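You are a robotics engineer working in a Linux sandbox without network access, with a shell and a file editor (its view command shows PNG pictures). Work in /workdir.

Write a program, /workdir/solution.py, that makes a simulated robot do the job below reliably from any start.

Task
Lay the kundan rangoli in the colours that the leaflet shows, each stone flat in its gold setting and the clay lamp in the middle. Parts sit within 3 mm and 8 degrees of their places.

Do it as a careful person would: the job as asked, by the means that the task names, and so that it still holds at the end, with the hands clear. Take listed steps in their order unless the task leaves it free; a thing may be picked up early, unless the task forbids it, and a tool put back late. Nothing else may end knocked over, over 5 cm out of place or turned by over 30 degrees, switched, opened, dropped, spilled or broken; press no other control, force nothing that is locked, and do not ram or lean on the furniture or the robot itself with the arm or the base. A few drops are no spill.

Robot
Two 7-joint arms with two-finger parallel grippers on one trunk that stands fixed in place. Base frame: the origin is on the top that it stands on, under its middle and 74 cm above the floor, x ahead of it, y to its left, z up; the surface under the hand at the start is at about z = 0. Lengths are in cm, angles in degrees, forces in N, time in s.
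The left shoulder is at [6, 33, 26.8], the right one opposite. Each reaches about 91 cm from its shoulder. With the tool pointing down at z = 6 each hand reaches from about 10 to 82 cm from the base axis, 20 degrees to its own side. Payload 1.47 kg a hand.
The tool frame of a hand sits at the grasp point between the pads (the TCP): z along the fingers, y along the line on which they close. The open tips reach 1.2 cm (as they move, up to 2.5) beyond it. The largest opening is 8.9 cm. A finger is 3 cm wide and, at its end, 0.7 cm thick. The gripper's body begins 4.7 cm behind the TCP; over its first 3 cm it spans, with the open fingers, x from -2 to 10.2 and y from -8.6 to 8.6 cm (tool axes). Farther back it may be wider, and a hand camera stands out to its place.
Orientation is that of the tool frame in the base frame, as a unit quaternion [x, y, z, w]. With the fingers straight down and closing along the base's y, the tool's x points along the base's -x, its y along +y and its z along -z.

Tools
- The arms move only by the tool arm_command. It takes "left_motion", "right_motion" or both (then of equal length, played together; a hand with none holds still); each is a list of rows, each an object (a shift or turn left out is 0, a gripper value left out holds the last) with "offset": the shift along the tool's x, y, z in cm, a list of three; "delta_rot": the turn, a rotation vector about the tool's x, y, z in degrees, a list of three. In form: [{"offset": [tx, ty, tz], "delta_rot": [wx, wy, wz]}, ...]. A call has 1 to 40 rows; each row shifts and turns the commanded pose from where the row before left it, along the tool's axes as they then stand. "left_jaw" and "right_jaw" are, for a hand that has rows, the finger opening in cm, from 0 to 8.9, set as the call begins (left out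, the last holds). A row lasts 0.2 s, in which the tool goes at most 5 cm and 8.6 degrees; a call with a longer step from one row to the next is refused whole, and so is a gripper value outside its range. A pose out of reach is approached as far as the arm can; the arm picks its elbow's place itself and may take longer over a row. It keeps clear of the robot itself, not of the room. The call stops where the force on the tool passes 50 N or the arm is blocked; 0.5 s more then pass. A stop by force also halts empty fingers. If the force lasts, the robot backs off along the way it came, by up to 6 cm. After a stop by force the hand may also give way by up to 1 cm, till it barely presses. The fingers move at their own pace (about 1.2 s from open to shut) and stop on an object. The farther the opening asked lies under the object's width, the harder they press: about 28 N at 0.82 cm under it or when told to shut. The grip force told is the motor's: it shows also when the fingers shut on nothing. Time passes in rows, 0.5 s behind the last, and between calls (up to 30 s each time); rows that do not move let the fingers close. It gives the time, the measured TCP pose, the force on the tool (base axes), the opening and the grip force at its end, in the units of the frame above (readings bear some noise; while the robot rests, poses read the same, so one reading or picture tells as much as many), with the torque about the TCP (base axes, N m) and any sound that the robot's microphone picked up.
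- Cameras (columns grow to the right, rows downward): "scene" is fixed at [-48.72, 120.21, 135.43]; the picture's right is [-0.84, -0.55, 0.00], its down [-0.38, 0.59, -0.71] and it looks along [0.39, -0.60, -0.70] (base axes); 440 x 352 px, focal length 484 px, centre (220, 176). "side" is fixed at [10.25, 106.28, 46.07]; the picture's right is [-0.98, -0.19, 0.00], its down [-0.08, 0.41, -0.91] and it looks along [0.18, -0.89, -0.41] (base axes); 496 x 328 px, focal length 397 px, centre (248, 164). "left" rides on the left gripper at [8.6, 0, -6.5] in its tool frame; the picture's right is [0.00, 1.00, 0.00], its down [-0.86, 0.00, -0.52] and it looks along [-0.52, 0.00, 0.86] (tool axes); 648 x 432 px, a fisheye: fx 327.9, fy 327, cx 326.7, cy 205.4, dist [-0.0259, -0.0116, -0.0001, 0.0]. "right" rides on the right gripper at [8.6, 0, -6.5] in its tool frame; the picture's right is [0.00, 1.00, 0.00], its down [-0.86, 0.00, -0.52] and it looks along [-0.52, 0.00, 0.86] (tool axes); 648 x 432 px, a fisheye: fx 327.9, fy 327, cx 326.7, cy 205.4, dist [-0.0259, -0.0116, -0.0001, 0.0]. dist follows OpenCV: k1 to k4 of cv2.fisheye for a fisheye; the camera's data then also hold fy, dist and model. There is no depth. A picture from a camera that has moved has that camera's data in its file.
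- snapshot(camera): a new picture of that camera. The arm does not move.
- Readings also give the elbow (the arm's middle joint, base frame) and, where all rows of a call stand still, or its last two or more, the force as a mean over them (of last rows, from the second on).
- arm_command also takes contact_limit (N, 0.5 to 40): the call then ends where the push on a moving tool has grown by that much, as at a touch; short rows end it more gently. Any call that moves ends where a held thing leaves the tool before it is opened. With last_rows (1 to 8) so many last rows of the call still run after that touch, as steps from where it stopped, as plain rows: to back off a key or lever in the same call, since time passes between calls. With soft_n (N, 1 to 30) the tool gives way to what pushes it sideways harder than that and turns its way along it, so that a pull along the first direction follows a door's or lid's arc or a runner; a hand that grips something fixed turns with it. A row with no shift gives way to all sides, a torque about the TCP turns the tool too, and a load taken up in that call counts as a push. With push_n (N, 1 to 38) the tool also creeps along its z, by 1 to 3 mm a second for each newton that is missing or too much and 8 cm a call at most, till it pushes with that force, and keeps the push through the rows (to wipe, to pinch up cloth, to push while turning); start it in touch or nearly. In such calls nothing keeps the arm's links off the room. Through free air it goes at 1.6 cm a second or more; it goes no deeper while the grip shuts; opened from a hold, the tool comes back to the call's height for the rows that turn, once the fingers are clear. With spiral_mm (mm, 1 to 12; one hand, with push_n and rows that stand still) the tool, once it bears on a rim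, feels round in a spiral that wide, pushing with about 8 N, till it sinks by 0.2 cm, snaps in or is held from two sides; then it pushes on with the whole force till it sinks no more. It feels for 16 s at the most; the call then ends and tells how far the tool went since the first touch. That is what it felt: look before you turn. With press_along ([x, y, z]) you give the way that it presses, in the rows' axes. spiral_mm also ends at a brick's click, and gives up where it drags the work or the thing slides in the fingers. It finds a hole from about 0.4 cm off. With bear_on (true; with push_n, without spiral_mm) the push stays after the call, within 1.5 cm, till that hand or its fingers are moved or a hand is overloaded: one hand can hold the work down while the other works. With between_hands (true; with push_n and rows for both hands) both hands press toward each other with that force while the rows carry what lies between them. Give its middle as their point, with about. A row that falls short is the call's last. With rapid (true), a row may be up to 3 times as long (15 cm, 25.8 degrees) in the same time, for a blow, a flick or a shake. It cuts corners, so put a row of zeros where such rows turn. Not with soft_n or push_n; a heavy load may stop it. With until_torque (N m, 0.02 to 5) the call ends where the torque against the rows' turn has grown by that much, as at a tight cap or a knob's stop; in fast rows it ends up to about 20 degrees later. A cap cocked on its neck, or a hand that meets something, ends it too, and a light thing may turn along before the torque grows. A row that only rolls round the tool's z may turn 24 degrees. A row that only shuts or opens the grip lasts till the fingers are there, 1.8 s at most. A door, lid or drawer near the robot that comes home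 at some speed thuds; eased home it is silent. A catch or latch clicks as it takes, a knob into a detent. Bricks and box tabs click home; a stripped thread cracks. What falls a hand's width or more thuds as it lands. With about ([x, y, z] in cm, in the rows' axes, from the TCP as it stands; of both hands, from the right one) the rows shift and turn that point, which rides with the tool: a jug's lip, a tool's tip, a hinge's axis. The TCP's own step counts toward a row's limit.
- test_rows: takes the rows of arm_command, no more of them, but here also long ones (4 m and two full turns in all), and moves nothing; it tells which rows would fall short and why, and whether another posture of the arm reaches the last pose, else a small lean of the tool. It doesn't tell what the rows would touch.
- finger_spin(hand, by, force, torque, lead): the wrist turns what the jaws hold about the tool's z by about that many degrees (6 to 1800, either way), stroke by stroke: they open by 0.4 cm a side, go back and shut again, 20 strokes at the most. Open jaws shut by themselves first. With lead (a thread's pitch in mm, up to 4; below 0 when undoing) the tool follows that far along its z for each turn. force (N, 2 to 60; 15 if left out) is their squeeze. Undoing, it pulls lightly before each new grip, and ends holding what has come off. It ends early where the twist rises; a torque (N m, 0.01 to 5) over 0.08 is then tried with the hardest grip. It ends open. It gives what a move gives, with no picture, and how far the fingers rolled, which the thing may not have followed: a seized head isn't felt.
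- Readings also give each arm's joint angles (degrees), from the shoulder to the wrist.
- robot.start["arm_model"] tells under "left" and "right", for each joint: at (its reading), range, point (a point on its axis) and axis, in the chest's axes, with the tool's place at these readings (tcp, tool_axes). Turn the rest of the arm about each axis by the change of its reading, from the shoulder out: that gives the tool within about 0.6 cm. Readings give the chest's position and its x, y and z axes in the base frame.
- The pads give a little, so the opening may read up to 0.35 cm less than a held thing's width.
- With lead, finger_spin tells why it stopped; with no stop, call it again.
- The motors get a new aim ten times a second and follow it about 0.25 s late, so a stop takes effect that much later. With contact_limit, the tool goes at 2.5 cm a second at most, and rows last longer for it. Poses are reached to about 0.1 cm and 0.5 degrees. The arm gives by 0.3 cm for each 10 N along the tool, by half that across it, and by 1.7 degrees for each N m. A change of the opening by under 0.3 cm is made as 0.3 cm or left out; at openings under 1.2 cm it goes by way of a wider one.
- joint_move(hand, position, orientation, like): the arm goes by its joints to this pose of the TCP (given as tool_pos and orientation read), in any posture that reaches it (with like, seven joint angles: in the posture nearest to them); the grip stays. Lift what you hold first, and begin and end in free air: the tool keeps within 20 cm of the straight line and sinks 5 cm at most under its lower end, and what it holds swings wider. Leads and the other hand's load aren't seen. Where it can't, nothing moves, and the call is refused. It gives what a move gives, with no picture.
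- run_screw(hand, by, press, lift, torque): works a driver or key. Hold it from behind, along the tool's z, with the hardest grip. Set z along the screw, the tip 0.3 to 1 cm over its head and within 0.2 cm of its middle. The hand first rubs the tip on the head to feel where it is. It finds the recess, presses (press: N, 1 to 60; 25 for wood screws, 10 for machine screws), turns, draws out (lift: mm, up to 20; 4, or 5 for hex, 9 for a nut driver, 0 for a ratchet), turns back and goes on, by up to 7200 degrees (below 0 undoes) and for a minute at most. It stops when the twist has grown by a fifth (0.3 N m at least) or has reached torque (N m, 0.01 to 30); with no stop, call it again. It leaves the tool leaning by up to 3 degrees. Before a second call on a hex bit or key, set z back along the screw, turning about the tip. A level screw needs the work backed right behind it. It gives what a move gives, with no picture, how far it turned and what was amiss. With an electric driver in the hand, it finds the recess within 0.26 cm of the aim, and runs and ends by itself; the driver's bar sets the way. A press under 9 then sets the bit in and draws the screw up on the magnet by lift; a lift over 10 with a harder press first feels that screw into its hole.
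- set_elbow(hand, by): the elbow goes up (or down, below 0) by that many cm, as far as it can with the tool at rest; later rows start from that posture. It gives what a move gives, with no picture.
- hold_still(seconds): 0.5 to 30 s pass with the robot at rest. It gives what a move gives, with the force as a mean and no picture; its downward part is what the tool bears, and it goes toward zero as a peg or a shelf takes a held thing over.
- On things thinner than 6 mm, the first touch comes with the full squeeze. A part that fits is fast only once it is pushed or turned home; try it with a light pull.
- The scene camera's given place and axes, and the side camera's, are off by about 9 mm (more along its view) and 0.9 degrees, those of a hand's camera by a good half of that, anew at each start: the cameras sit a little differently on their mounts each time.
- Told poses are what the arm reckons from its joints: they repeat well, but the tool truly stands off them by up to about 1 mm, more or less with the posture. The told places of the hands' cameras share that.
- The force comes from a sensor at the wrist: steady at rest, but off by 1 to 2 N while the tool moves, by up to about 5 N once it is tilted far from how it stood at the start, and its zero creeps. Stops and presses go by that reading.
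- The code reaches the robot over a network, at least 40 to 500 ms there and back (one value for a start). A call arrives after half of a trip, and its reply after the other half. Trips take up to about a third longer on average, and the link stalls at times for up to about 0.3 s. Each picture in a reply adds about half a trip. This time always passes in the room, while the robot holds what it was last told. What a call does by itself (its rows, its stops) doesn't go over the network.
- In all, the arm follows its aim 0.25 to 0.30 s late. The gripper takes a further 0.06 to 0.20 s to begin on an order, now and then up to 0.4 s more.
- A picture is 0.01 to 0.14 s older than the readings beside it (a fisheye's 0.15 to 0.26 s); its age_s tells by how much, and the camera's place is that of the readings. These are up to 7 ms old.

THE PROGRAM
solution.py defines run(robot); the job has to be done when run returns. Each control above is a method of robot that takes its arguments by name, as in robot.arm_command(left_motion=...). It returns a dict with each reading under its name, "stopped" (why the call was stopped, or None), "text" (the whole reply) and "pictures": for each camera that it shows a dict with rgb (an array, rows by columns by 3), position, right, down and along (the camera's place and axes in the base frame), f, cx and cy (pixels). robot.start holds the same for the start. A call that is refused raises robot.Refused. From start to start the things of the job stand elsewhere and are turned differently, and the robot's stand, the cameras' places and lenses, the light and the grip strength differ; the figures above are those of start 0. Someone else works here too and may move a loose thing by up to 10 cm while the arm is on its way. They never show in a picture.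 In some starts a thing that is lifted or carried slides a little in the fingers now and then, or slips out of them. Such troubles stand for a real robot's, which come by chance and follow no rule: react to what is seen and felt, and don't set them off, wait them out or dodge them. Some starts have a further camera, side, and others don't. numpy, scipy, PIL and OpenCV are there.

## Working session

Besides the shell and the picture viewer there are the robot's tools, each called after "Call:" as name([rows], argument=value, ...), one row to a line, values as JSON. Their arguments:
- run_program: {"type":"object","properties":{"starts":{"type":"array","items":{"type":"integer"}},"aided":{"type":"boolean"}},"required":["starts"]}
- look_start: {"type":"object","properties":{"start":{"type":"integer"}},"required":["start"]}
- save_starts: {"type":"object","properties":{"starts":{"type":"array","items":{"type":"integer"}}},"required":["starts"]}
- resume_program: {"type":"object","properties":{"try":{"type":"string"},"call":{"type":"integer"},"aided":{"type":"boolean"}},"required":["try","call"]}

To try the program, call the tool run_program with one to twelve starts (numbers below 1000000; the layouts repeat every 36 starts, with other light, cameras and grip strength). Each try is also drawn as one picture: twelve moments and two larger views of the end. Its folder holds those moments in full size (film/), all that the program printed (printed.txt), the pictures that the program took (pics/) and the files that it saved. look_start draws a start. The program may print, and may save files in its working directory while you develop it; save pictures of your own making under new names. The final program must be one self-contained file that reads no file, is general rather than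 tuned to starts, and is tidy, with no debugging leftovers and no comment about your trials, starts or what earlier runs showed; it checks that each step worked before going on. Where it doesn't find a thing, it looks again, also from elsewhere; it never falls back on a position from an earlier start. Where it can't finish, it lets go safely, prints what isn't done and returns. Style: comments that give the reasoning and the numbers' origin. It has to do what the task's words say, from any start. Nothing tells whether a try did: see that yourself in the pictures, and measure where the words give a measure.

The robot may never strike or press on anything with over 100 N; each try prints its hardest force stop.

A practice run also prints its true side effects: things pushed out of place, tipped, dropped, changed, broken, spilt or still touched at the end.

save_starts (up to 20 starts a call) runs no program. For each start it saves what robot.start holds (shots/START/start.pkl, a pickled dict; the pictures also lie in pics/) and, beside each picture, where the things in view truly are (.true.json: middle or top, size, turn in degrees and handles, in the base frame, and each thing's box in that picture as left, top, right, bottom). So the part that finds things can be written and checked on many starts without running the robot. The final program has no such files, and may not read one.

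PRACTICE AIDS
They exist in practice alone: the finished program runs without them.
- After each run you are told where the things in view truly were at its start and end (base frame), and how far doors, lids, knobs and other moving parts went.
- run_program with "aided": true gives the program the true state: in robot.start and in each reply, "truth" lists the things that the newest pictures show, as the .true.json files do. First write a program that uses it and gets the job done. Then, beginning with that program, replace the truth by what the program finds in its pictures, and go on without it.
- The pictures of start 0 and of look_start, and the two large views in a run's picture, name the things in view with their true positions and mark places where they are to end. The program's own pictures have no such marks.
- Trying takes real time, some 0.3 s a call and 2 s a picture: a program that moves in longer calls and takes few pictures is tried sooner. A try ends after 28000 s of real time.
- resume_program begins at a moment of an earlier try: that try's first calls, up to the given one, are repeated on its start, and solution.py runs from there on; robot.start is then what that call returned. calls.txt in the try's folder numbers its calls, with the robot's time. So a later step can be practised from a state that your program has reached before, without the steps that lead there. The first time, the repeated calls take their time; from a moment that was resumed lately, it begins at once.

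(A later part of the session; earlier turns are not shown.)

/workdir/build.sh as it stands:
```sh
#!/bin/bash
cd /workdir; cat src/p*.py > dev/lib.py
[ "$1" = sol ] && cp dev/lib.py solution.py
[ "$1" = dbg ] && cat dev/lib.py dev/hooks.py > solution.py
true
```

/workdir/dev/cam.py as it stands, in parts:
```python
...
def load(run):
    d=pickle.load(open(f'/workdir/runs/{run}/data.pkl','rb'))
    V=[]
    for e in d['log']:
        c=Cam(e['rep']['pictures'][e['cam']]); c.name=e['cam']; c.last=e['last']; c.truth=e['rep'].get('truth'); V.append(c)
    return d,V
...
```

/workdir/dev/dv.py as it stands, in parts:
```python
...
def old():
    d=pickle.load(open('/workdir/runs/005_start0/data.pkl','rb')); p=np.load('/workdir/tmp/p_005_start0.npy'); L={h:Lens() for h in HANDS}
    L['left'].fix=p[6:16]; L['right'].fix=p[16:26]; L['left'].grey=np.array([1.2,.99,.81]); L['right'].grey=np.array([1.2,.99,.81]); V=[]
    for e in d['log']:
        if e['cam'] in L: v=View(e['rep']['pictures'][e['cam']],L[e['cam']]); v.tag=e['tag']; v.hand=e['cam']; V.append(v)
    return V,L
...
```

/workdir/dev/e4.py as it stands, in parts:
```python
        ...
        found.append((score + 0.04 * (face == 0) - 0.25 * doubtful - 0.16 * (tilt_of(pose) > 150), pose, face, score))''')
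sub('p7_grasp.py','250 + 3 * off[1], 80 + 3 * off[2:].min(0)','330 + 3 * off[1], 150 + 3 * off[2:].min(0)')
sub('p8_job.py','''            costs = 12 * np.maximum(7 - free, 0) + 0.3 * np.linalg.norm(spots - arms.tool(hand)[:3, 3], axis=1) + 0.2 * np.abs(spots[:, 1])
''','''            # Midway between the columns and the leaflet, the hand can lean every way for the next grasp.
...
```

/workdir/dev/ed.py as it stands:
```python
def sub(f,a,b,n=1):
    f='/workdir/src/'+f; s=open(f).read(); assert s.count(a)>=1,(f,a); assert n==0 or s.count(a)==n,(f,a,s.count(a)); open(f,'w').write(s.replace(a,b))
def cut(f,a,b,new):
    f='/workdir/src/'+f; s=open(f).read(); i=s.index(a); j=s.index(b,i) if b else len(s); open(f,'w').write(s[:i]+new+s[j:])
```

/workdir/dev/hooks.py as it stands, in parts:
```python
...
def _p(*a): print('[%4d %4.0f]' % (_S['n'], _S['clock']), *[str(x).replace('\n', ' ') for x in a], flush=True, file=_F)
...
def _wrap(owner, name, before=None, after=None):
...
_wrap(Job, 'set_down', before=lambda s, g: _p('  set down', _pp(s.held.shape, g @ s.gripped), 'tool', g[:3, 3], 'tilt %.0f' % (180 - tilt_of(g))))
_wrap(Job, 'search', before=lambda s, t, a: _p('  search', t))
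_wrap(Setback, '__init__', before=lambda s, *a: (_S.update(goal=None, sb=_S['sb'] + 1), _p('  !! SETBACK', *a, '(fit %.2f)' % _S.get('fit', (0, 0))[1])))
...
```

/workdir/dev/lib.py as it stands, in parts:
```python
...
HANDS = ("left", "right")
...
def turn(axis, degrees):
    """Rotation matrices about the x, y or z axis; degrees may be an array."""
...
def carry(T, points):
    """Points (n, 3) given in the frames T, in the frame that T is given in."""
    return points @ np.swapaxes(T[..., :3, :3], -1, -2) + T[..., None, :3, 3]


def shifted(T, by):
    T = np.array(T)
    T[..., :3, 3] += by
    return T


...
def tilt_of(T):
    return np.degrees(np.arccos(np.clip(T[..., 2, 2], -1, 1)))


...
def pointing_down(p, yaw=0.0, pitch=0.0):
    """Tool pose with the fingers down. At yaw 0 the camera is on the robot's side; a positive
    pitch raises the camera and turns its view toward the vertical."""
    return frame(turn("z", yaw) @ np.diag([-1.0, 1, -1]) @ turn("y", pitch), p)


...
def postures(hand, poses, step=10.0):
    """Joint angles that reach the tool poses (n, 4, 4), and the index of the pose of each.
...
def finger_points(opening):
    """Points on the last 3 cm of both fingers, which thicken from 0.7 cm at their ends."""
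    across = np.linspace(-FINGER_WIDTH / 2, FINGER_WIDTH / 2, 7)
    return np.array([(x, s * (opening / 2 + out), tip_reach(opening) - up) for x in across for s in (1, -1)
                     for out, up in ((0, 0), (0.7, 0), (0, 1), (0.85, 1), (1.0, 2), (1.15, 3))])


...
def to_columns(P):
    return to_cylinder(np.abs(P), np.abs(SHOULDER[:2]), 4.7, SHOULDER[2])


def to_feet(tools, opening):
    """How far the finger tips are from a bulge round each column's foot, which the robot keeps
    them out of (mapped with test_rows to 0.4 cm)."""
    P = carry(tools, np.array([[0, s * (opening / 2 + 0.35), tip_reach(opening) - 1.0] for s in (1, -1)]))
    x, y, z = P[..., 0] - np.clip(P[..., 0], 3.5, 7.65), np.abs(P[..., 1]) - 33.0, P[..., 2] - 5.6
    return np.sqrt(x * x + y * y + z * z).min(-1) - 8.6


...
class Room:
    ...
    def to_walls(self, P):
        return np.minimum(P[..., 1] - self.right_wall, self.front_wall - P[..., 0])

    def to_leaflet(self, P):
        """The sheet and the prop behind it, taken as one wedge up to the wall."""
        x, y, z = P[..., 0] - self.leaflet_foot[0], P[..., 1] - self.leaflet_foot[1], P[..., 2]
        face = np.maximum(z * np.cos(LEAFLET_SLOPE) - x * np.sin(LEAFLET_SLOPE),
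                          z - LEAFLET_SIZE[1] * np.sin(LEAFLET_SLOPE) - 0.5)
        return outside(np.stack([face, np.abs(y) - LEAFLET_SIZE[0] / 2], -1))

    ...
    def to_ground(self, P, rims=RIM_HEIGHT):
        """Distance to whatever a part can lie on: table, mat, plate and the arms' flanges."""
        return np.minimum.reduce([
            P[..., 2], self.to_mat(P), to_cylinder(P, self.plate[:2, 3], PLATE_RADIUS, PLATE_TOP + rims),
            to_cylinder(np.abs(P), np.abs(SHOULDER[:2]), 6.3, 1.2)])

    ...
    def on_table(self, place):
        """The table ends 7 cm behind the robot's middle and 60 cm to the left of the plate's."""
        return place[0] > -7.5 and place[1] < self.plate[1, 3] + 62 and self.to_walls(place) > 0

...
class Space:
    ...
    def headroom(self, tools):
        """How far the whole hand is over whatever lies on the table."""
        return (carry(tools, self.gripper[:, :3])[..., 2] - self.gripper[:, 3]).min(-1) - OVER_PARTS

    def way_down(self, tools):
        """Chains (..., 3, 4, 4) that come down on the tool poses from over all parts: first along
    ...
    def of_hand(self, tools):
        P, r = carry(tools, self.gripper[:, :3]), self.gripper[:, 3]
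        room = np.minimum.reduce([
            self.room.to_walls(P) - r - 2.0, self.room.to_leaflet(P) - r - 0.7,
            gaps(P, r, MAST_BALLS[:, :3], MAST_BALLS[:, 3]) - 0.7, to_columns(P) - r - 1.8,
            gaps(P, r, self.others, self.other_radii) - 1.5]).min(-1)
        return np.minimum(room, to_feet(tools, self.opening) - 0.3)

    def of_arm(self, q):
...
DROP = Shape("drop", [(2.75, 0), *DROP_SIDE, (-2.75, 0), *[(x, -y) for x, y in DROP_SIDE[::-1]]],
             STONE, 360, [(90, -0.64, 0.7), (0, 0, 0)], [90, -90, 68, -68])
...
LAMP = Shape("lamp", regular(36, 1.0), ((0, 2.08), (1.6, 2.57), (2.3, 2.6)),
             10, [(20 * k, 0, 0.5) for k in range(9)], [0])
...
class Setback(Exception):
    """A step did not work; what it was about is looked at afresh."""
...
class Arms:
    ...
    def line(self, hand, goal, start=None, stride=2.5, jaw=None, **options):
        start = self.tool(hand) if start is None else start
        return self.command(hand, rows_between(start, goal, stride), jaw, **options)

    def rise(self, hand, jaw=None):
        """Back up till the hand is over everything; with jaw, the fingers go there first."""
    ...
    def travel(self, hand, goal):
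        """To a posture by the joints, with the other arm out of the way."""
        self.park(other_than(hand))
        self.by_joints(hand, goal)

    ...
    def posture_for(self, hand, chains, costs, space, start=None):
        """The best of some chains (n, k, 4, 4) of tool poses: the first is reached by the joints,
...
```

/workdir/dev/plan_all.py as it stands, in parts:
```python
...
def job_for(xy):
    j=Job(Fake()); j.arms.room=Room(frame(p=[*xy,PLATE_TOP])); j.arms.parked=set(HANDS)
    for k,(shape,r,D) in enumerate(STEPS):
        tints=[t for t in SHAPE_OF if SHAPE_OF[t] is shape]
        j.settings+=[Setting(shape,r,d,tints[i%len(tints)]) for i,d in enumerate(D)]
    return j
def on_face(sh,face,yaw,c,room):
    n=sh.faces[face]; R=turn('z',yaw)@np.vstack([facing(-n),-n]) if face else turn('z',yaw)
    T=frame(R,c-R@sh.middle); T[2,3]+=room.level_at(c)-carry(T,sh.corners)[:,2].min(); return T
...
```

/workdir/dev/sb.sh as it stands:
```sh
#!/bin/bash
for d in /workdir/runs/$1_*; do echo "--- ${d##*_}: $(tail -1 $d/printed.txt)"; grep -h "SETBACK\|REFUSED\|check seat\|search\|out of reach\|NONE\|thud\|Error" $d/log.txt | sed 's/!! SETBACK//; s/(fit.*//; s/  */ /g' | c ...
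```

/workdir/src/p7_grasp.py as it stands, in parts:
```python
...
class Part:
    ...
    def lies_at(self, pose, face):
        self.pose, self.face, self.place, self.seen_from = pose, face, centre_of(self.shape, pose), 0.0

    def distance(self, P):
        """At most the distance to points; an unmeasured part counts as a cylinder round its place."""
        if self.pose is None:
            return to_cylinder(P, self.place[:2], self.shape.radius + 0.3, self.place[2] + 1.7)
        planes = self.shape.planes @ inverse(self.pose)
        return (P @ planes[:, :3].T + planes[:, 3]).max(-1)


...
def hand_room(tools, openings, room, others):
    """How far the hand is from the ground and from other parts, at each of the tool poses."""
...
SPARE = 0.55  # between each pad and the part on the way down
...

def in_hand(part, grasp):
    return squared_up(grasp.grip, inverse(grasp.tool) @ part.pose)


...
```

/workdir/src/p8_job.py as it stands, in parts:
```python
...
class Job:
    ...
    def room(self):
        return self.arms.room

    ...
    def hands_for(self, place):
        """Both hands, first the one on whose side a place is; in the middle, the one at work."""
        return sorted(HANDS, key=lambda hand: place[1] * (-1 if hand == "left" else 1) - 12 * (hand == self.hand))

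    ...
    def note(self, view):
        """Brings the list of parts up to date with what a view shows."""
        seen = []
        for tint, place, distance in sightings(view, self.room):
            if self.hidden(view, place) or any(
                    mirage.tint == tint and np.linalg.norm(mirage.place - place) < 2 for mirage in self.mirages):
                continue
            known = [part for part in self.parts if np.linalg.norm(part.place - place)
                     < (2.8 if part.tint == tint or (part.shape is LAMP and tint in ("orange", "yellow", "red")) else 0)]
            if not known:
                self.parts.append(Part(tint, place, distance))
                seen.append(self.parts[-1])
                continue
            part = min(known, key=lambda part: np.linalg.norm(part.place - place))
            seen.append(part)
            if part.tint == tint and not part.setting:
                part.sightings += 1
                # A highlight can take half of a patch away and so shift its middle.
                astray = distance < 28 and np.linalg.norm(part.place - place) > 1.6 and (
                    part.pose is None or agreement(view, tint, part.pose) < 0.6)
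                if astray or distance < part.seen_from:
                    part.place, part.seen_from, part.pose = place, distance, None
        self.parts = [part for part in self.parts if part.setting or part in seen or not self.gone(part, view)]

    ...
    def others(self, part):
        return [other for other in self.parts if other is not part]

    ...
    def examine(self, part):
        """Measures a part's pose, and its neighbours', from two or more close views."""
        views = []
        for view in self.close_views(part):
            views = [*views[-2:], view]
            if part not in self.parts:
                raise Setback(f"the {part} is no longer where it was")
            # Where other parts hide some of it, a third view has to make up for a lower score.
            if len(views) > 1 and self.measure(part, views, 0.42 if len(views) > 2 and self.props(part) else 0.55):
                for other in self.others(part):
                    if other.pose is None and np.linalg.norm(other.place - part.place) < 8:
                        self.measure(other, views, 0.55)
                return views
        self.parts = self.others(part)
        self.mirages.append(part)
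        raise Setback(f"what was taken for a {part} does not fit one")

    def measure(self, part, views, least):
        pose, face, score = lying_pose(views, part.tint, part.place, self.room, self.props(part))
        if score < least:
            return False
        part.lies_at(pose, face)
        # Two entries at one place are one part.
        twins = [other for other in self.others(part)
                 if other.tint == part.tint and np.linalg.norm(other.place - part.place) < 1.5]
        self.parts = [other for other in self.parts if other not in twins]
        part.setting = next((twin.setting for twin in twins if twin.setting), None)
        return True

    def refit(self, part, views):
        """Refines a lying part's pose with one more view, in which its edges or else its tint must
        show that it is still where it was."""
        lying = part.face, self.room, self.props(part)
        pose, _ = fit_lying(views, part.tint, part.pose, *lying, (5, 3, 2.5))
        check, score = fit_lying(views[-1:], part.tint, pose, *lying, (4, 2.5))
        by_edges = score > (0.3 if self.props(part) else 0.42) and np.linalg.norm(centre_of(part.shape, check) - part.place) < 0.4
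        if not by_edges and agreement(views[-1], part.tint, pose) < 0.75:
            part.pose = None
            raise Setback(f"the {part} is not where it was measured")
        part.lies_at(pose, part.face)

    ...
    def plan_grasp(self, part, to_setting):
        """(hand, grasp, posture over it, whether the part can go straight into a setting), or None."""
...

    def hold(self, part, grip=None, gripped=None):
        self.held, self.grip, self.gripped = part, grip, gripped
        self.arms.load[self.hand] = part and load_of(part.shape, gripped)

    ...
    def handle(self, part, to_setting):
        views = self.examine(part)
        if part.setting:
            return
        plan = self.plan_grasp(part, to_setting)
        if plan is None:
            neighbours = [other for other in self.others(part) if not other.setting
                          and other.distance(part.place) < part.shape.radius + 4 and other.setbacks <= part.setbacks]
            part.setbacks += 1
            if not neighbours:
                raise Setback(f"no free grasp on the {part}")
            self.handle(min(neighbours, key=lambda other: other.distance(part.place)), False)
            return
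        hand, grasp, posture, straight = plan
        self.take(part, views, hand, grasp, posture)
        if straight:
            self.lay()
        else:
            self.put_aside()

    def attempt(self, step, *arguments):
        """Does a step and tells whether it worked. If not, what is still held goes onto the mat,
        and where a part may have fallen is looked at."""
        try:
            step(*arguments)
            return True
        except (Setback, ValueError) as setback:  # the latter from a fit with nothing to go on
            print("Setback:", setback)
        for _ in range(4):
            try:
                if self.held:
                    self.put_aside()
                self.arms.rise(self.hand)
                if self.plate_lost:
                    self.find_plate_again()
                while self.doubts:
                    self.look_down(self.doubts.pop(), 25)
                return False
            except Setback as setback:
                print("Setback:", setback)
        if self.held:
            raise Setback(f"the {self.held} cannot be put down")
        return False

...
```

```bash
cd /workdir && ls runs | tail -20; dev/sb.sh 019 | cut -c1-170; grep -n "grasp NONE" runs/019_start12/log.txt
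```

```text
013_start29
014_start29
015_start29
016_start0
016_start24
016_start29
016_start7
017_start29
018_start27
018_start29
018_start3
018_start4
019_start11
019_start12
019_start18
019_start23
019_start28
019_start33
019_start5
019_start9
--- start11: laid 18 setbacks 6 calls 511 real 1006
[ 165 340] the red drop is not where it was measured 
[ 186 382] the red drop is no longer where it was 
[ 192 396] grasp NONE
[ 192 396] no free grasp on the red drop 
[ 198 411] grasp NONE
[ 198 411] no free grasp on the red drop 
[ 204 426] grasp NONE
[ 204 426] no free grasp on the red drop 
[ 211 443] grasp NONE
[ 211 443] no free grasp on the red drop 
--- start12: laid 19 setbacks 3 calls 547 real 1085
[ 45 87] search clay
[ 134 280] grasp NONE
[ 170 360] grasp NONE
[ 249 523] the blue diamond stands on the rim 
[ 330 711] REFUSED joint_move it found no way there; nothing moved [ 65.7 -18.4 5.1 155.4 -9. 66.4 -90.9] [ 59
[ 367 795] the blue diamond has moved in the fingers 
[ 446 970] grasp NONE
[ 454 988] what was taken for a red drop does not fit one 
--- start18: laid 19 setbacks 3 calls 470 real 948
[ 264 571] the blue diamond has moved in the fingers 
[ 298 646] the orange diamond has moved in the fingers 
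[ 305 664] the blue diamond is no longer where it was 
--- start23: laid 19 setbacks 1 calls 486 real 1026
[ 155 352] the green drop is not where it was measured 
[ 190 426] check seat green drop
--- start28: laid 19 setbacks 1 calls 502 real 1055
[ 402 895] the yellow octagon stands on the rim 
[ 499 1108] check seat pink octagon
--- start33: laid 19 setbacks 0 calls 406 real 742
--- start5: laid 19 setbacks 8 calls 544 real 1134
[ 46 99] the clay lamp is no longer where it was 
[ 46 99] search clay
[ 57 130] the clay lamp is not in the fingers 
[ 90 212] REFUSED joint_move it found no way there; nothing moved [ 52.3 -26.5 2.6 162. 7.2 69.4 -145.5] [ 59.
[ 159 372] the red drop is not in the fingers 
[ 194 436] the red drop stands on the rim 
[ 269 608] the blue diamond is no longer where it was 
[ 355 799] the blue diamond is no longer where it was 
[ 410 916] the blue diamond is no longer where it was 
[ 499 1130] the pink octagon has moved in the fingers 
--- start9: laid 19 setbacks 6 calls 567 real 1207
[ 72 156] the red drop is not where it was measured 
[ 141 308] the green drop stands on the rim 
[ 226 520] the green drop stands on the rim 
[ 242 563] the red drop has moved in the fingers 
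[ 376 887] joint_move right at [45.2 -6.72 11.95] w 1.61 F [-1.7, 3.0, -0.2] STOP:(right hand): the held thing
[ 376 887] the arm did not arrive: stopped (right hand): the held thing left the tool; the commanded pose is n
[ 376 887] the orange diamond is not in the fingers 
102:[ 134  280]   grasp NONE
136:[ 170  360]   grasp NONE
401:[ 446  970]   grasp NONE
```

```bash
cd /workdir && awk -F'[][ ]+' '$2>=0 && $2<=48' runs/019_start12/log.txt | cut -c1-150 | head -40; echo ...; awk -F'[][ ]+' '$2>=124 && $2<=138' runs/019_start12/log.txt | cut -c1-170;  echo ...; awk -F'[][ ]+' '$2>=436 && $2<=456' runs/019_start12/log.txt | cut -c1-170; python - <<'EOF'
import pickle
L=pickle.load(open('/workdir/tmp/layouts.pkl','rb'))
for t in L[12]: print(t['name'],t['centre'],t['tilt'],end='; ')
EOF
cat src/p3_view.py | sed -n 45,99p
```

```text
[  13   24] calibrated left [ 0.7   0.24  0.11 -0.18  0.13  0.28  0.    0.45  0.13 -0.  ] [1.16 1.   0.83] plate [34.49  7.    1.86] yaw -0.01
[  37   67] calibrated right [-0.15  0.43  1.29  0.28 -0.15  0.15  0.    0.36 -0.04 -0.  ] [1.18 1.01 0.81] plate [34.47  7.01  1.86] yaw -0.06
[  45   87] room [ 18.95  50.95 -33.96  47.94] -62.9 72.5 [52.8   6.89] crgrgrgobobobypypyp
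[  45   87]   parts 20 bbbgggggoooppprrryyy
[  45   87]   part red [34.99 57.12  1.  ] 3 35
[  45   87]   part green [30.84 31.92  1.9 ] 2 33
[  45   87]   part green [31.36 35.03  1.9 ] 1 34
[  45   87]   part green [48.92 47.39  1.9 ] 3 35
[  45   87]   part green [49.01 49.61  1.  ] 1 43
[  45   87]   part orange [17.71 48.63  1.  ] 3 34
[  45   87]   part blue [23.32 37.83  1.9 ] 2 37
[  45   87]   part pink [29.55 49.93  1.  ] 3 37
[  45   87]   part pink [46.46 37.44  1.9 ] 3 35
[  45   87]   part yellow [34.1  41.29  1.9 ] 3 36
[  45   87]   part red [ 24.61 -29.85   1.9 ] 5 37
[  45   87]   part green [11.99 18.23  1.  ] 2 34
[  45   87]   part orange [ 8.61 -5.34  1.  ] 3 33
[  45   87]   part orange [ 16.43 -17.64   1.  ] 5 32
[  45   87]   part blue [ 39.5  -16.03   1.9 ] 5 33
[  45   87]   part yellow [ 13.91 -10.83   1.  ] 4 32
[  45   87]   part red [ 38.97 -29.24   1.9 ] 3 34
[  45   87]   part blue [ 38.58 -40.73   1.  ] 4 34
[  45   87]   part pink [ 28.5  -40.14   1.  ] 4 35
[  45   87]   part yellow [ 33.56 -14.42   1.9 ] 4 35
[  45   87]   search clay
...
[ 124  260]   held 124 d [0.01 0.01 0.  ] pitch -0.4 score 0.72 TRUE d=[-0.07  0.    0.04] yaw 90.0 tilt 0
[ 124  260]   plate 124 [-0.    0.02  0.03]
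[ 125  263]     arm_command left at [34.5  13.02  6.07] w 3.28 F [0.2, 0.8, -0.3]   
[ 126  263]   held 126 d [ 0.02  0.01 -0.  ] pitch -1.2 score 0.74 TRUE d=[-0.04  0.02  0.07] yaw 90.0 tilt 1
[ 126  263]   plate 126 [0.02 0.03 0.06]
[ 127  268]     arm_command left at [34.52 13.13  5.21] w 3.28 F [0.2, 0.6, 0.1] STOP:in row 16 (left hand): the force on the tool changed by as muc  
[ 128  268]   touch 128 height -0.03 xy [ 0.05 -0.  ] turn [-0.02 -0.29 -0.28]
[ 129  272]     arm_command left at [34.49 13.75 10.18] w 4.32 F [-0.2, 0.8, -0.1]   
[ 130  272]   plate 130 [ 0.02 -0.01  0.05]
[ 130  272]   seated 130 green drop 90 off [-0.    0.25 -0.  ] turn 2.2 score 0.69 TRUE d=[-0.03 -0.04  0.06] yaw 90.0 tilt 0
[ 130  272] == handle green drop [30.84 31.92  1.9 ] setbacks 0 seen 4 True
[ 134  280]   lying green [132, 134] [30.95 32.95  1.94] tilt 0.0 yaw -96.6 face 0 score 0.78 props 0 cpu 0.6 TRUE d=[-0.05 -0.05  0.04] yaw -97.0 tilt 0
[ 134  280]   lying green [132, 134] [30.95 32.94  1.96] tilt 0.0 yaw -96.6 face 0 score 0.80 props 1 cpu 0.7 TRUE d=[-0.05 -0.06  0.06] yaw -97.0 tilt 0
[ 134  280]   grasp NONE
[ 134  280] == handle green drop [30.95 32.94  1.96] setbacks 0 seen 1 False
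[ 138  288]   lying green [136, 138] [30.95 32.95  1.94] tilt 0.1 yaw -96.7 face 0 score 0.76 props 0 cpu 0.6 TRUE d=[-0.05 -0.05  0.04] yaw -97.0 tilt 0
[ 138  288]   grasp left ASIDE tool [31.02 33.59  3.66] tilt 0 open 4.4 cost 13 q [ -1. -33.  -0. 170.  -0.  43. -98.] cpu 0.9
...
[ 436  950]   held 436 d [-0.03  0.01  0.  ] pitch -0.1 score 0.71 TRUE d=[ 0.01 -0.05  0.1 ] yaw -104.0 tilt 0
[ 436  950]   plate 436 [ 0.   -0.01  0.05]
[ 437  954]     arm_command left at [45.03 13.12  5.75] w 2.52 F [0.2, 0.1, 0.5]   
[ 438  954]   held 438 d [-0.    0.02 -0.  ] pitch -0.4 score 0.72 TRUE d=[0.01 0.01 0.02] yaw -104.0 tilt 0
[ 438  954]   plate 438 [-0.03 -0.01  0.09]
[ 439  958]     arm_command left at [45.13 13.14  4.83] w 2.52 F [0.9, 0.2, 0.9] STOP:in row 15 (left hand): the force on the tool changed by as muc  
[ 440  958]   touch 440 height -0.04 xy [-0.05 -0.  ] turn [-0.27  0.25 -0.14]
[ 441  963]     arm_command left at [45.09 13.18 10.06] w 3.51 F [0.3, 0.2, 0.4]   
[ 442  963]   plate 442 [-0.04 -0.03  0.04]
[ 442  963]   seated 442 yellow octagon 30 off [-0.08  0.05  0.  ] turn 1.9 score 0.72 TRUE d=[ 0.04 -0.04  0.06] yaw -104.0 tilt 0
[ 442  963] == handle pink octagon [29.51 50.2   1.  ] setbacks 0 seen 30 True
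[ 446  970]   lying pink [444, 446] [29.41 50.07  1.3 ] tilt 90.0 yaw 0.5 face 2 score 0.79 props 0 cpu 0.2 TRUE d=[ 0.01 -0.03  0.  ] yaw -179.0 tilt 90
[ 446  970]   lying red [444, 446] None face None score 0.00 props 1 cpu 0.0 
[ 446  970]   grasp NONE
[ 446  970] == handle red drop [29.6  49.15  1.  ] setbacks 0 seen 1 False
[ 450  978]   lying red [448, 450] None face None score 0.00 props 1 cpu 0.0 
[ 452  981]   lying red [448, 450, 452] [29.74 50.27  0.36] tilt 0.1 yaw 90.3 face 0 score 0.00 props 1 cpu 0.7 TRUE d=[ 0.34  0.17 -0.94] yaw -179.0 tilt 90
[ 454  988]   lying red [450, 452, 454] [29.08 50.26  1.43] tilt 40.6 yaw 138.4 face None score 0.05 props 1 cpu 0.7 TRUE d=[-0.32  0.16  0.13] yaw -179.0 tilt 90
[ 454  988]   !! SETBACK what was taken for a red drop does not fit one (fit 0.20)
[ 454  988] == handle yellow octagon [ 14.   -10.91   1.05] setbacks 0 seen 11 True
drop stone [39.0, -28.9, 1.9] 0; drop stone [48.9, 47.2, 1.9] 0; drop stone [24.5, -29.7, 1.9] 0; drop stone [12.0, 17.9, 1.0] 0; drop stone [35.3, 57.0, 1.0] 0; drop stone [31.0, 33.0, 1.9] 0; diamond stone [39.7, -16.1, 1.9] 0; diamond stone [16.4, -17.8, 1.3] 90; diamond stone [38.8, -40.8, 1.0] 0; diamond stone [17.7, 48.7, 1.4] 27; diamond stone [23.3, 37.9, 1.9] 0; diamond stone [8.7, -5.4, 1.0] 0; octagon stone [33.7, -14.5, 1.9] 0; octagon stone [28.1, -40.2, 1.0] 0; octagon stone [34.1, 41.3, 1.9] 0; octagon stone [29.4, 50.1, 1.3] 90; 
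    def on_level(self, pixels, z):
        """Where the rays meet the height z; those that miss it end far away."""
        rays = self.rays(pixels)
        return self.eye + rays * ((z - self.eye[2]) / np.minimum(rays[..., 2:], -1e-3))

    def holds(self, pixels, margin=4):
        """The fisheye's circle of 320 px cuts off the picture's corners."""
        return ((pixels > margin).all(-1) & (pixels < self.size - 1 - margin).all(-1)
                & (np.linalg.norm(pixels - self.centre, axis=-1) < 320 - margin))

    def sample(self, pixels):
        """Colours at a grid (rows, columns, 2) of pixel positions."""
        return cv2.remap(self.colours, pixels.astype(np.float32), None, cv2.INTER_LINEAR)


# Hue range (degrees) of each part once the mat is made grey, and about half of its saturation.
# The wooden top has a hue of 33 and a saturation under 0.23.
TINTS = {"pink": (-62, -19, 0.22), "red": (-19, 7, 0.33), "orange": (7, 33, 0.42),
         "yellow": (45, 64, 0.42), "green": (105, 185, 0.24), "blue": (205, 255, 0.30),
         "clay": (2, 33, 0.36), "wax": (38, 66, 0.20)}


def hue_and_saturation(colours):
    # The 6 grey levels added keep the grain of dark places from passing for colour.
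    hsv = cv2.cvtColor(colours + np.float32(6), cv2.COLOR_RGB2HSV)
    return (hsv[..., 0] + 90) % 360 - 90, hsv[..., 1]


def likeness(colours, tint):
    """From 0 to 1, how well each pixel has the tint; 0.5 is the border."""
    hue, saturation = hue_and_saturation(colours)
    low, high, least = TINTS[tint]
    within = 0.5 + np.minimum(hue - low, high - hue) / 8
    return np.clip(np.minimum(within, 0.5 + 1.4 * (saturation / least - 1)), 0, 1)


def patches(colours, tint):
    """Which pixels may belong to a part; the lamp is filled with wax."""
    return np.any([likeness(colours, t) > 0.5 for t in ((tint, "wax") if tint == "clay" else (tint,))], 0)


def solve(residuals, x, rounds=5, soft=None):
    """Gauss-Newton. residuals(x) gives (measurements, priors), both in standard deviations; with
    soft, measurements count less and less beyond that many."""
    x = np.array(x, float)
    for _ in range(rounds):
        measured, priors = residuals(x)
        r = np.concatenate([measured, priors])
        J = np.stack([(np.concatenate(residuals(x + d)) - r) / 1e-4 for d in 1e-4 * np.eye(len(x))], 1)
        weight = np.ones(len(r))
        if soft:
            weight[:len(measured)] = 1 / (1 + (measured / soft) ** 2)
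        x -= np.linalg.solve(J.T * weight @ J + 1e-6 * np.eye(len(x)), J.T * weight @ r)
    return x
```

```bash
cd /workdir && sed -n 1,95p src/p1_kin.py; cat dev/ed.py
```

```text
import time
from collections import namedtuple
from functools import cache, cached_property
from itertools import islice, product

import cv2
import numpy as np
from scipy.spatial import ConvexHull
from scipy.spatial.transform import Rotation

HANDS = ("left", "right")
UP = np.array([0.0, 0.0, 1.0])


def other_than(hand):
    return HANDS[1 - HANDS.index(hand)]


def unit(v):
    v = np.asarray(v, float)
    return v / np.linalg.norm(v, axis=-1, keepdims=True)


def turn(axis, degrees):
    """Rotation matrices about the x, y or z axis; degrees may be an array."""
    a = np.radians(np.asarray(degrees, float))
    i = "xyz".index(axis)
    j, k = (i + 1) % 3, (i + 2) % 3
    R = np.zeros(a.shape + (3, 3))
    R[..., i, i] = 1
    R[..., j, j] = R[..., k, k] = np.cos(a)
    R[..., k, j] = np.sin(a)
    R[..., j, k] = -np.sin(a)
    return R


def frame(R=np.eye(3), p=(0, 0, 0)):
    """4 x 4 poses from rotations and places; either may be a stack."""
    R, p = np.asarray(R, float), np.asarray(p, float)
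    T = np.zeros(np.broadcast_shapes(R.shape[:-2], p.shape[:-1]) + (4, 4))
    T[..., :3, :3], T[..., :3, 3], T[..., 3, 3] = R, p, 1
    return T


def inverse(T):
    R = np.swapaxes(T[..., :3, :3], -1, -2)
    return frame(R, -(R @ T[..., :3, 3:])[..., 0])


def carry(T, points):
    """Points (n, 3) given in the frames T, in the frame that T is given in."""
    return points @ np.swapaxes(T[..., :3, :3], -1, -2) + T[..., None, :3, 3]


def shifted(T, by):
    T = np.array(T)
    T[..., :3, 3] += by
    return T


def twist(x):
    """Pose from a shift (cm) and a rotation vector (degrees)."""
    return frame(Rotation.from_rotvec(x[3:6], degrees=True).as_matrix(), x[:3])


def angle_of(R):
    return np.degrees(np.arccos(np.clip((np.trace(R[..., :3, :3], axis1=-2, axis2=-1) - 1) / 2, -1, 1)))


def tilt_of(T):
    return np.degrees(np.arccos(np.clip(T[..., 2, 2], -1, 1)))


def wrap(degrees, period=360.0):
    return (degrees + period / 2) % period - period / 2


def pointing_down(p, yaw=0.0, pitch=0.0):
    """Tool pose with the fingers down. At yaw 0 the camera is on the robot's side; a positive
    pitch raises the camera and turns its view toward the vertical."""
    return frame(turn("z", yaw) @ np.diag([-1.0, 1, -1]) @ turn("y", pitch), p)


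# ---------------------------------------------------------------------------------------------
# Kinematics. The figures are arm_model's, turned back to all joints at zero (arm straight up),
# from the right shoulder. The left arm is the right one's mirror image at equal readings.
# ---------------------------------------------------------------------------------------------
SHOULDER = np.array([6.0, -33.0, 26.8])
ELBOW = np.array([5.25, 0, 29.3])
WRIST = np.array([-2.5, 0, 63.55])
FLANGE = np.array([-10.1, 0, 73.25])
TOOL_AT_ZERO = frame(np.diag([-1.0, -1, 1]), [-10.1, 0, 88.23])
PIVOTS = [np.zeros(3)] * 3 + [ELBOW, WRIST, WRIST, FLANGE]
# Joint 6 is kept to one side of straight: through there, joint_move often finds no way.
Q_MIN = np.array([-175.0, -116, -175, -3, -175, 5, -175])
def sub(f,a,b,n=1):
    f='/workdir/src/'+f; s=open(f).read(); assert s.count(a)>=1,(f,a); assert n==0 or s.count(a)==n,(f,a,s.count(a)); open(f,'w').write(s.replace(a,b))
def cut(f,a,b,new):
    f='/workdir/src/'+f; s=open(f).read(); i=s.index(a); j=s.index(b,i) if b else len(s); open(f,'w').write(s[:i]+new+s[j:])
```

```bash
cd /workdir/dev && python - <<'EOF'
from ed import *
sub('p7_grasp.py','''def in_hand(part, grasp):''','''SHUT, PUSH = 0.2, 5.0  # the opening for a push, and its length


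def pushes_of(part, room, others):
    """Ways to push a part along level ground with the back of a shut finger: the tool poses to
    begin at, the shifts from there, and their costs."""
    choices = range(0, 360, 15), (90, -90), range(-40, 57, 8), (0, -0.6, 0.6)
    direction, side, pitch, offset = np.array(list(product(*choices))).T
    ahead, across, _ = np.moveaxis(turn("z", direction), -1, 0)
    corners = carry(part.pose, part.shape.corners)
    tools = pointing_down(np.zeros(3), direction + side, pitch)
    tips = carry(tools, finger_points(SHUT))
    lowest = tips[..., 2].min(1, keepdims=True)
    pushing = np.maximum(lowest + 1.3 - tips[..., 2], 0)[..., None]  # what is as low as a stone's wall
    behind = ((corners - part.place) @ ahead.T).min(0) - 1.0 - SPARE
    places = part.place + behind[:, None] * ahead + offset[:, None] * across - (tips * pushing).sum(1) / pushing.sum(1)
    tools[:, :3, 3] = np.hstack([places[:, :2], corners[:, 2].min() + 0.35 - lowest])
    shifts, good = PUSH * ahead, np.ones(len(tools), bool)
    for share in np.linspace(0, 1, 4):
        ground, parts = hand_room(shifted(tools, share * shifts), [SHUT], room, others)
        body = corners + share * shifts[:, None]
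        clear = np.min([room.to_ground(body).min(1) + 0.15, *(other.distance(body).min(1) + 0.15 for other in others)], 0)
        good &= (ground > 0.15) & (parts > 0.15) & (clear > 0)
    ends = part.place + shifts
    good &= [room.on_table(end - [3, -3, 0]) for end in ends]
    # From 9 cm off any of these, the hand fits whichever way it is turned.
    space = np.min([to_columns(ends), room.to_leaflet(ends), room.to_walls(ends), np.hypot(*ends.T[:2]) - 4.5], 0)
    costs = 30 * np.maximum(9 - space, 0) + 0.3 * np.abs(pitch) + 15 * np.abs(offset)
    return tools[good], shifts[good], costs[good]


def in_hand(part, grasp):''')
cut('p8_job.py','''        plan = self.plan_grasp(part, to_setting)
        if plan is None:''','''        hand, grasp, posture, straight = plan''','''        plan = self.plan_grasp(part, to_setting)
        if plan is None:
            self.make_room(part)
            return
''')
sub('p8_job.py','''        if part.setting:
            return
        plan''','''        if part not in self.parts:
            return  # it was one that is laid
        plan''')
sub('p8_job.py','''    def attempt(self, step, *arguments):''','''    def make_room(self, part):
        """Where no grasp is free, a loose neighbour is put aside; or else the part is pushed into
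        the open; or else a laid neighbour is taken out again."""
        near = [other for other in self.others(part)
                if other.distance(part.place) < part.shape.radius + 4 and other.setbacks <= part.setbacks]
        part.setbacks += 1
        if all(other.setting for other in near) and self.push(part):
            return
        if not near:
            raise Setback(f"no free grasp on the {part}")
        nearest = min(near, key=lambda other: (other.setting is not None, other.distance(part.place)))
        nearest.setting = None
        self.handle(nearest, False)

    def attempt(self, step, *arguments):''')
sub('p8_job.py','''    def hold(self, part, grip=None''','''    def push(self, part):
        """Pushes a part toward open ground, and tells whether there was a way to."""
        arms = self.arms
        tools, shifts, costs = pushes_of(part, self.room, self.others(part))
        for hand in self.hands_for(part.place):
            space = arms.space(hand, SHUT)
            chains = np.concatenate([space.way_down(tools), shifted(tools, shifts)[:, None]], 1)
            best = arms.posture_for(hand, chains, costs + arms.rng.random(len(costs)) * 15 * part.setbacks, space)
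            if best:
                self.hand = hand
                arms.rise(hand, SHUT)
                arms.travel(hand, best[2])
                part.pose, part.seen_from = None, 40.0
                if any(arms.line(hand, goal, stride=0.4, contact_limit=5) for goal in chains[best[1], 1:]):
                    raise Setback(f"the push on the {part} met something")
                part.place = part.place + shifts[best[1]] * (1 - SPARE / PUSH)
                return True
        return False

    def hold(self, part, grip=None''')
cut('p8_job.py','''        part.lies_at(pose, face)
        # Two entries''','''    def refit(''','''        part.lies_at(pose, face)
        return True

    def merge(self, part):
        """Entries with their middle in a measured part are that part again, sighted twice or, on
        a shaded side, in a false tint. If one of them is laid, that is the one to keep."""
        twins = [other for other in self.parts
                 if part.distance(other.place) < 0.4 and (other.tint == part.tint or not other.setting)]
        kept = next((twin for twin in twins if twin.setting), part)
        self.parts = [other for other in self.parts if other is kept or other not in twins]

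''')
sub('p8_job.py','''                        self.measure(other, views, 0.55)
''','''                        self.measure(other, views, 0.55)
                self.merge(part)
''')
sub('p8_job.py','''            known = [part for part in self.parts if np.linalg.norm(part.place - place)
                     < (2.8 if part.tint == tint or (part.shape is LAMP and tint in ("orange", "yellow", "red")) else 0)]
''','''            known = [part for part in self.parts if part.may_show_as(tint, place)]
''')
sub('p7_grasp.py','''    def distance(self, P):''','''    def may_show_as(self, tint, place):
        """Whether a sighting may be this part: the lamp and shaded sides show false tints."""
        if tint == self.tint or (self.shape is LAMP and tint in ("orange", "yellow", "red")):
            return np.linalg.norm(place - self.place) < 2.8
        return self.pose is not None and not self.setting and self.distance(place) < 0.2

    def distance(self, P):''')
EOF
cat >> hooks.py <<'EOF'
EOF
python - <<'EOF'
s=open('/workdir/dev/hooks.py').read()
s=s.replace("_wrap(Job, 'search'","_wrap(Job, 'push', before=lambda s, p: _p('  PUSH', p, p.place), after=lambda r, dt, s, p: _p('  pushed', r, p.place, 'cpu %.1f' % dt))\n_wrap(Job, 'search'")
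open('/workdir/dev/hooks.py','w').write(s)
EOF
cat > push_test.py <<'EOF'
from plan_all import *
plates=pickle.load(open('/workdir/tmp/plates.pkl','rb'))
cases=sum([pickle.load(open(f'/workdir/tmp/bad{k}.pkl','rb')) for k in (1,2)],[])
j=job_for(np.array(plates[11])); cases.append((11,'red',on_face(DROP,0,-145,np.array([2.4,23.9,1]),j.room)))
for s,tint,pose in cases:
    j=job_for(np.array(plates[s])); p=Part(tint,pose[:3,3],0); p.lies_at(pose,0); j.parts.append(p); a=j.arms
    for it in range(3):
        t0=time.time()
        tools,shifts,costs=pushes_of(p,j.room,[])
        for hand in j.hands_for(p.place):
            space=a.space(hand,SHUT); chains=np.concatenate([space.way_down(tools), shifted(tools, shifts)[:, None]], 1)
            best=a.posture_for(hand,chains,costs,space)
            if best: break
        if not best: print(s,p.place,'NO PUSH',len(tools)); break
        k=best[1]; old=p.place; p.lies_at(shifted(p.pose,shifts[k]*.89),0); r=j.plan_grasp(p,True)
        print(s,p.shape.name,old.round(1),hand,'n',len(tools),'tool',tools[k,:3,3].round(1),'tilt %.0f'%(180-tilt_of(tools[k])),'shift',shifts[k].round(1),'cost %.0f'%best[0],'->',r and (r[0],r[3]),'%.1fs'%(time.time()-t0))
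        if r: break
EOF
cd .. && ./build.sh && cd dev && python push_test.py
```

```text
2 [14.39 35.82  1.  ] NO PUSH 497
3 drop [17.3 35.2  1. ] left n 176 tool [17.8 31.   3.2] tilt 32 shift [0. 5. 0.] cost 36 -> ('left', False) 0.9s
28 [12.9  37.68  1.  ] NO PUSH 0
18 [11.69 27.34  1.  ] NO PUSH 305
8 octagon [ 6.6 24.7  1. ] left n 430 tool [ 9.5 23.5  3.2] tilt 40 shift [-5.  0.  0.] cost 184 -> ('left', False) 1.7s
9 [  7.94 -25.31   1.  ] NO PUSH 281
15 octagon [ 9.  25.1  1. ] left n 479 tool [ 6.6 23.2  3.2] tilt 40 shift [4.8 1.3 0. ] cost 150 -> ('right', True) 0.7s
30 [ 13.36 -37.99   1.  ] NO PUSH 584
11 drop [ 2.4 23.9  1. ] left n 566 tool [ 5.9 21.9  3.2] tilt 32 shift [-4.8  1.3  0. ] cost 202 -> None 1.4s
11 [-1.9  25.05  1.  ] NO PUSH 11
```

```bash
cd /workdir/dev && cat > push_diag.py <<'EOF'
from plan_all import *
plates=pickle.load(open('/workdir/tmp/plates.pkl','rb'))
cases=sum([pickle.load(open(f'/workdir/tmp/bad{k}.pkl','rb')) for k in (1,2)],[])
j=job_for(np.array(plates[11])); cases.append((11,'red',on_face(DROP,0,-145,np.array([2.4,23.9,1]),j.room)))
for s,tint,pose in cases:
    j=job_for(np.array(plates[s])); p=Part(tint,pose[:3,3],0); p.lies_at(pose,0); j.parts.append(p); a=j.arms
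    tools,shifts,costs=pushes_of(p,j.room,[])
    print(s,p.shape.name,p.place.round(1),len(tools),'mat',j.room.mat[0])
    if not len(tools): continue
    for hand in HANDS:
        space=a.space(hand,SHUT); chains=np.concatenate([space.way_down(tools), shifted(tools, shifts)[:, None]], 1)
        P,r=carry(chains,space.gripper[:,:3]),space.gripper[:,3]
        col=(to_columns(P)-r-1.8).min((-1,-2)); feet=to_feet(chains,SHUT).min(-1)-.3; head=space.headroom(chains[:,0])>.3
        ok=(space.of_hand(chains).min(-1)>0)&head
        msg=''
        if ok.any():
            q,ix=postures(hand,chains[ok,2],8); f=space.of_arm(q) if len(q) else np.array([-99]); msg='postures %d best of_arm %.1f'%(len(q),f.max())
        print('    ',hand,'col',(col>0).sum(),'feet',(feet>0).sum(),'both',((col>0)&(feet>0)).sum(),'ok',ok.sum(),'best both %.2f'%np.minimum(col,feet).max(),msg)
EOF
python push_diag.py
```

```text
2 diamond [14.4 35.8  1. ] 497 mat 19.0
     left col 50 feet 4 both 0 ok 0 best both -0.15 
     right col 50 feet 4 both 0 ok 0 best both -0.15 
3 drop [17.3 35.2  1. ] 176 mat 19.0
     left col 55 feet 145 both 55 ok 55 best both 1.87 postures 1575 best of_arm 3.4
     right col 55 feet 145 both 55 ok 55 best both 1.87 postures 384 best of_arm 3.6
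28 octagon [12.9 37.7  1. ] 0 mat 14.0
18 octagon [11.7 27.3  1. ] 305 mat 19.0
     left col 12 feet 0 both 0 ok 0 best both -0.63 
     right col 12 feet 0 both 0 ok 0 best both -0.63 
8 octagon [ 6.6 24.7  1. ] 430 mat 19.0
     left col 25 feet 63 both 12 ok 7 best both 0.50 postures 192 best of_arm 0.4
     right col 25 feet 63 both 12 ok 0 best both 0.50 
9 octagon [  7.9 -25.3   1. ] 281 mat 19.0
     left col 9 feet 10 both 0 ok 0 best both -0.05 
     right col 9 feet 10 both 0 ok 0 best both -0.05 
15 octagon [ 9.  25.1  1. ] 479 mat 19.0
     left col 29 feet 69 both 13 ok 12 best both 0.32 postures 363 best of_arm 0.9
     right col 29 feet 69 both 13 ok 0 best both 0.32 
30 diamond [ 13.4 -38.    1. ] 584 mat 19.0
     left col 62 feet 22 both 0 ok 0 best both -0.02 
     right col 62 feet 22 both 0 ok 0 best both -0.02 
11 drop [ 2.4 23.9  1. ] 566 mat 19.0
     left col 74 feet 234 both 69 ok 47 best both 1.29 postures 1242 best of_arm 1.1
     right col 74 feet 234 both 69 ok 11 best both 1.29 postures 264 best of_arm 0.6
```

```bash
cd /workdir/dev && sed -i 's/range(-40, 57, 8), (0, -0.6, 0.6)$/range(-40, 57, 8), (0, -0.6, 0.6, -1.2, 1.2)/' ../src/p7_grasp.py && ../build.sh && cat > push_diag2.py <<'EOF'
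from plan_all import *
plates=pickle.load(open('/workdir/tmp/plates.pkl','rb'))
cases=sum([pickle.load(open(f'/workdir/tmp/bad{k}.pkl','rb')) for k in (1,2)],[])
j=job_for(np.array(plates[11])); cases.append((11,'red',on_face(DROP,0,-145,np.array([2.4,23.9,1]),j.room)))
for s,tint,pose in cases:
    j=job_for(np.array(plates[s])); p=Part(tint,pose[:3,3],0); p.lies_at(pose,0); j.parts.append(p); a=j.arms
    tools,shifts,costs=pushes_of(p,j.room,[])
    D=np.degrees(np.arctan2(shifts[:,1],shifts[:,0])).round()
    out=[]
    for d in np.unique(D):
        m=D==d
        for hand in j.hands_for(p.place):
            space=a.space(hand,SHUT); chains=np.concatenate([space.way_down(tools[m]), shifted(tools[m], shifts[m])[:, None]], 1)
            best=a.posture_for(hand,chains,costs[m],space)
            if best:
                p.lies_at(shifted(pose,shifts[m][0]*.89),0); r=j.plan_grasp(p,True); p.lies_at(pose,0)
                out.append('%d%s:%.0f%s'%(d,hand[0],best[0],'+' if r else '-')); break
    print(s,p.shape.name,p.place.round(1),' '.join(out))
EOF
python push_diag2.py
```

```text
2 diamond [14.4 35.8  1. ] -75l:185+ -60l:132+ 105l:162- 120l:206-
3 drop [17.3 35.2  1. ] -120l:198- -105l:131- -90l:89+ 90l:36+ 105l:84+
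28 octagon [12.9 37.7  1. ] 
18 octagon [11.7 27.3  1. ] 
8 octagon [ 6.6 24.7  1. ] -165l:150+ 0l:237+ 15l:201- 180l:184+
9 octagon [  7.9 -25.3   1. ] -15r:188+ 165r:184- 180r:238-
15 octagon [ 9.  25.1  1. ] -165l:177+ -150l:170+ 0l:188+ 15l:150+ 30l:207+ 180l:223-
30 diamond [ 13.4 -38.    1. ] -135r:181- -120r:147+ 45r:164+ 60r:168-
11 drop [ 2.4 23.9  1. ] -165l:138+ -30l:121+ 0r:271- 165l:202- 180l:185-
```

```bash
cd /workdir/dev && python - <<'EOF'
from ed import *
sub('p7_grasp.py','''    # From 9 cm off any of these, the hand fits whichever way it is turned.
    space = np.min([to_columns(ends), room.to_leaflet(ends), room.to_walls(ends), np.hypot(*ends.T[:2]) - 4.5], 0)
''','''    # The hand fits best ahead of the columns, and 9 cm or more from them and the leaflet.
    space = np.min([to_columns(ends), room.to_leaflet(ends), room.to_walls(ends), ends[:, 0] / 2 + 3], 0)
''')
EOF
../build.sh dbg && python push_test.py
```

```text
2 diamond [14.4 35.8  1. ] left n 741 tool [14.2 39.9  3.2] tilt 40 shift [ 2.5 -4.3  0. ] cost 132 -> ('right', True) 1.1s
3 drop [17.3 35.2  1. ] left n 289 tool [17.8 31.   3.2] tilt 32 shift [0. 5. 0.] cost 36 -> ('left', False) 1.2s
28 [12.9  37.68  1.  ] NO PUSH 0
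18 [11.69 27.34  1.  ] NO PUSH 497
8 octagon [ 6.6 24.7  1. ] left n 671 tool [ 4.4 22.2  3.2] tilt 40 shift [4.8 1.3 0. ] cost 201 -> None 2.0s
8 octagon [10.9 25.9  1. ] left n 800 tool [ 8.7 23.3  3.2] tilt 40 shift [4.8 1.3 0. ] cost 124 -> ('right', True) 1.3s
9 octagon [  7.9 -25.3   1. ] right n 473 tool [  5.6 -22.8   3.2] tilt 40 shift [ 4.8 -1.3  0. ] cost 188 -> ('right', False) 1.9s
15 octagon [ 9.  25.1  1. ] left n 730 tool [ 6.6 23.2  3.2] tilt 40 shift [4.8 1.3 0. ] cost 150 -> ('right', True) 1.2s
30 diamond [ 13.4 -38.    1. ] right n 904 tool [ 16.9 -35.6   3.2] tilt 40 shift [-2.5 -4.3  0. ] cost 147 -> ('right', False) 1.6s
11 drop [ 2.4 23.9  1. ] left n 940 tool [-1.2 24.1  3.2] tilt 32 shift [ 4.3 -2.5  0. ] cost 137 -> ('left', False) 1.3s
```

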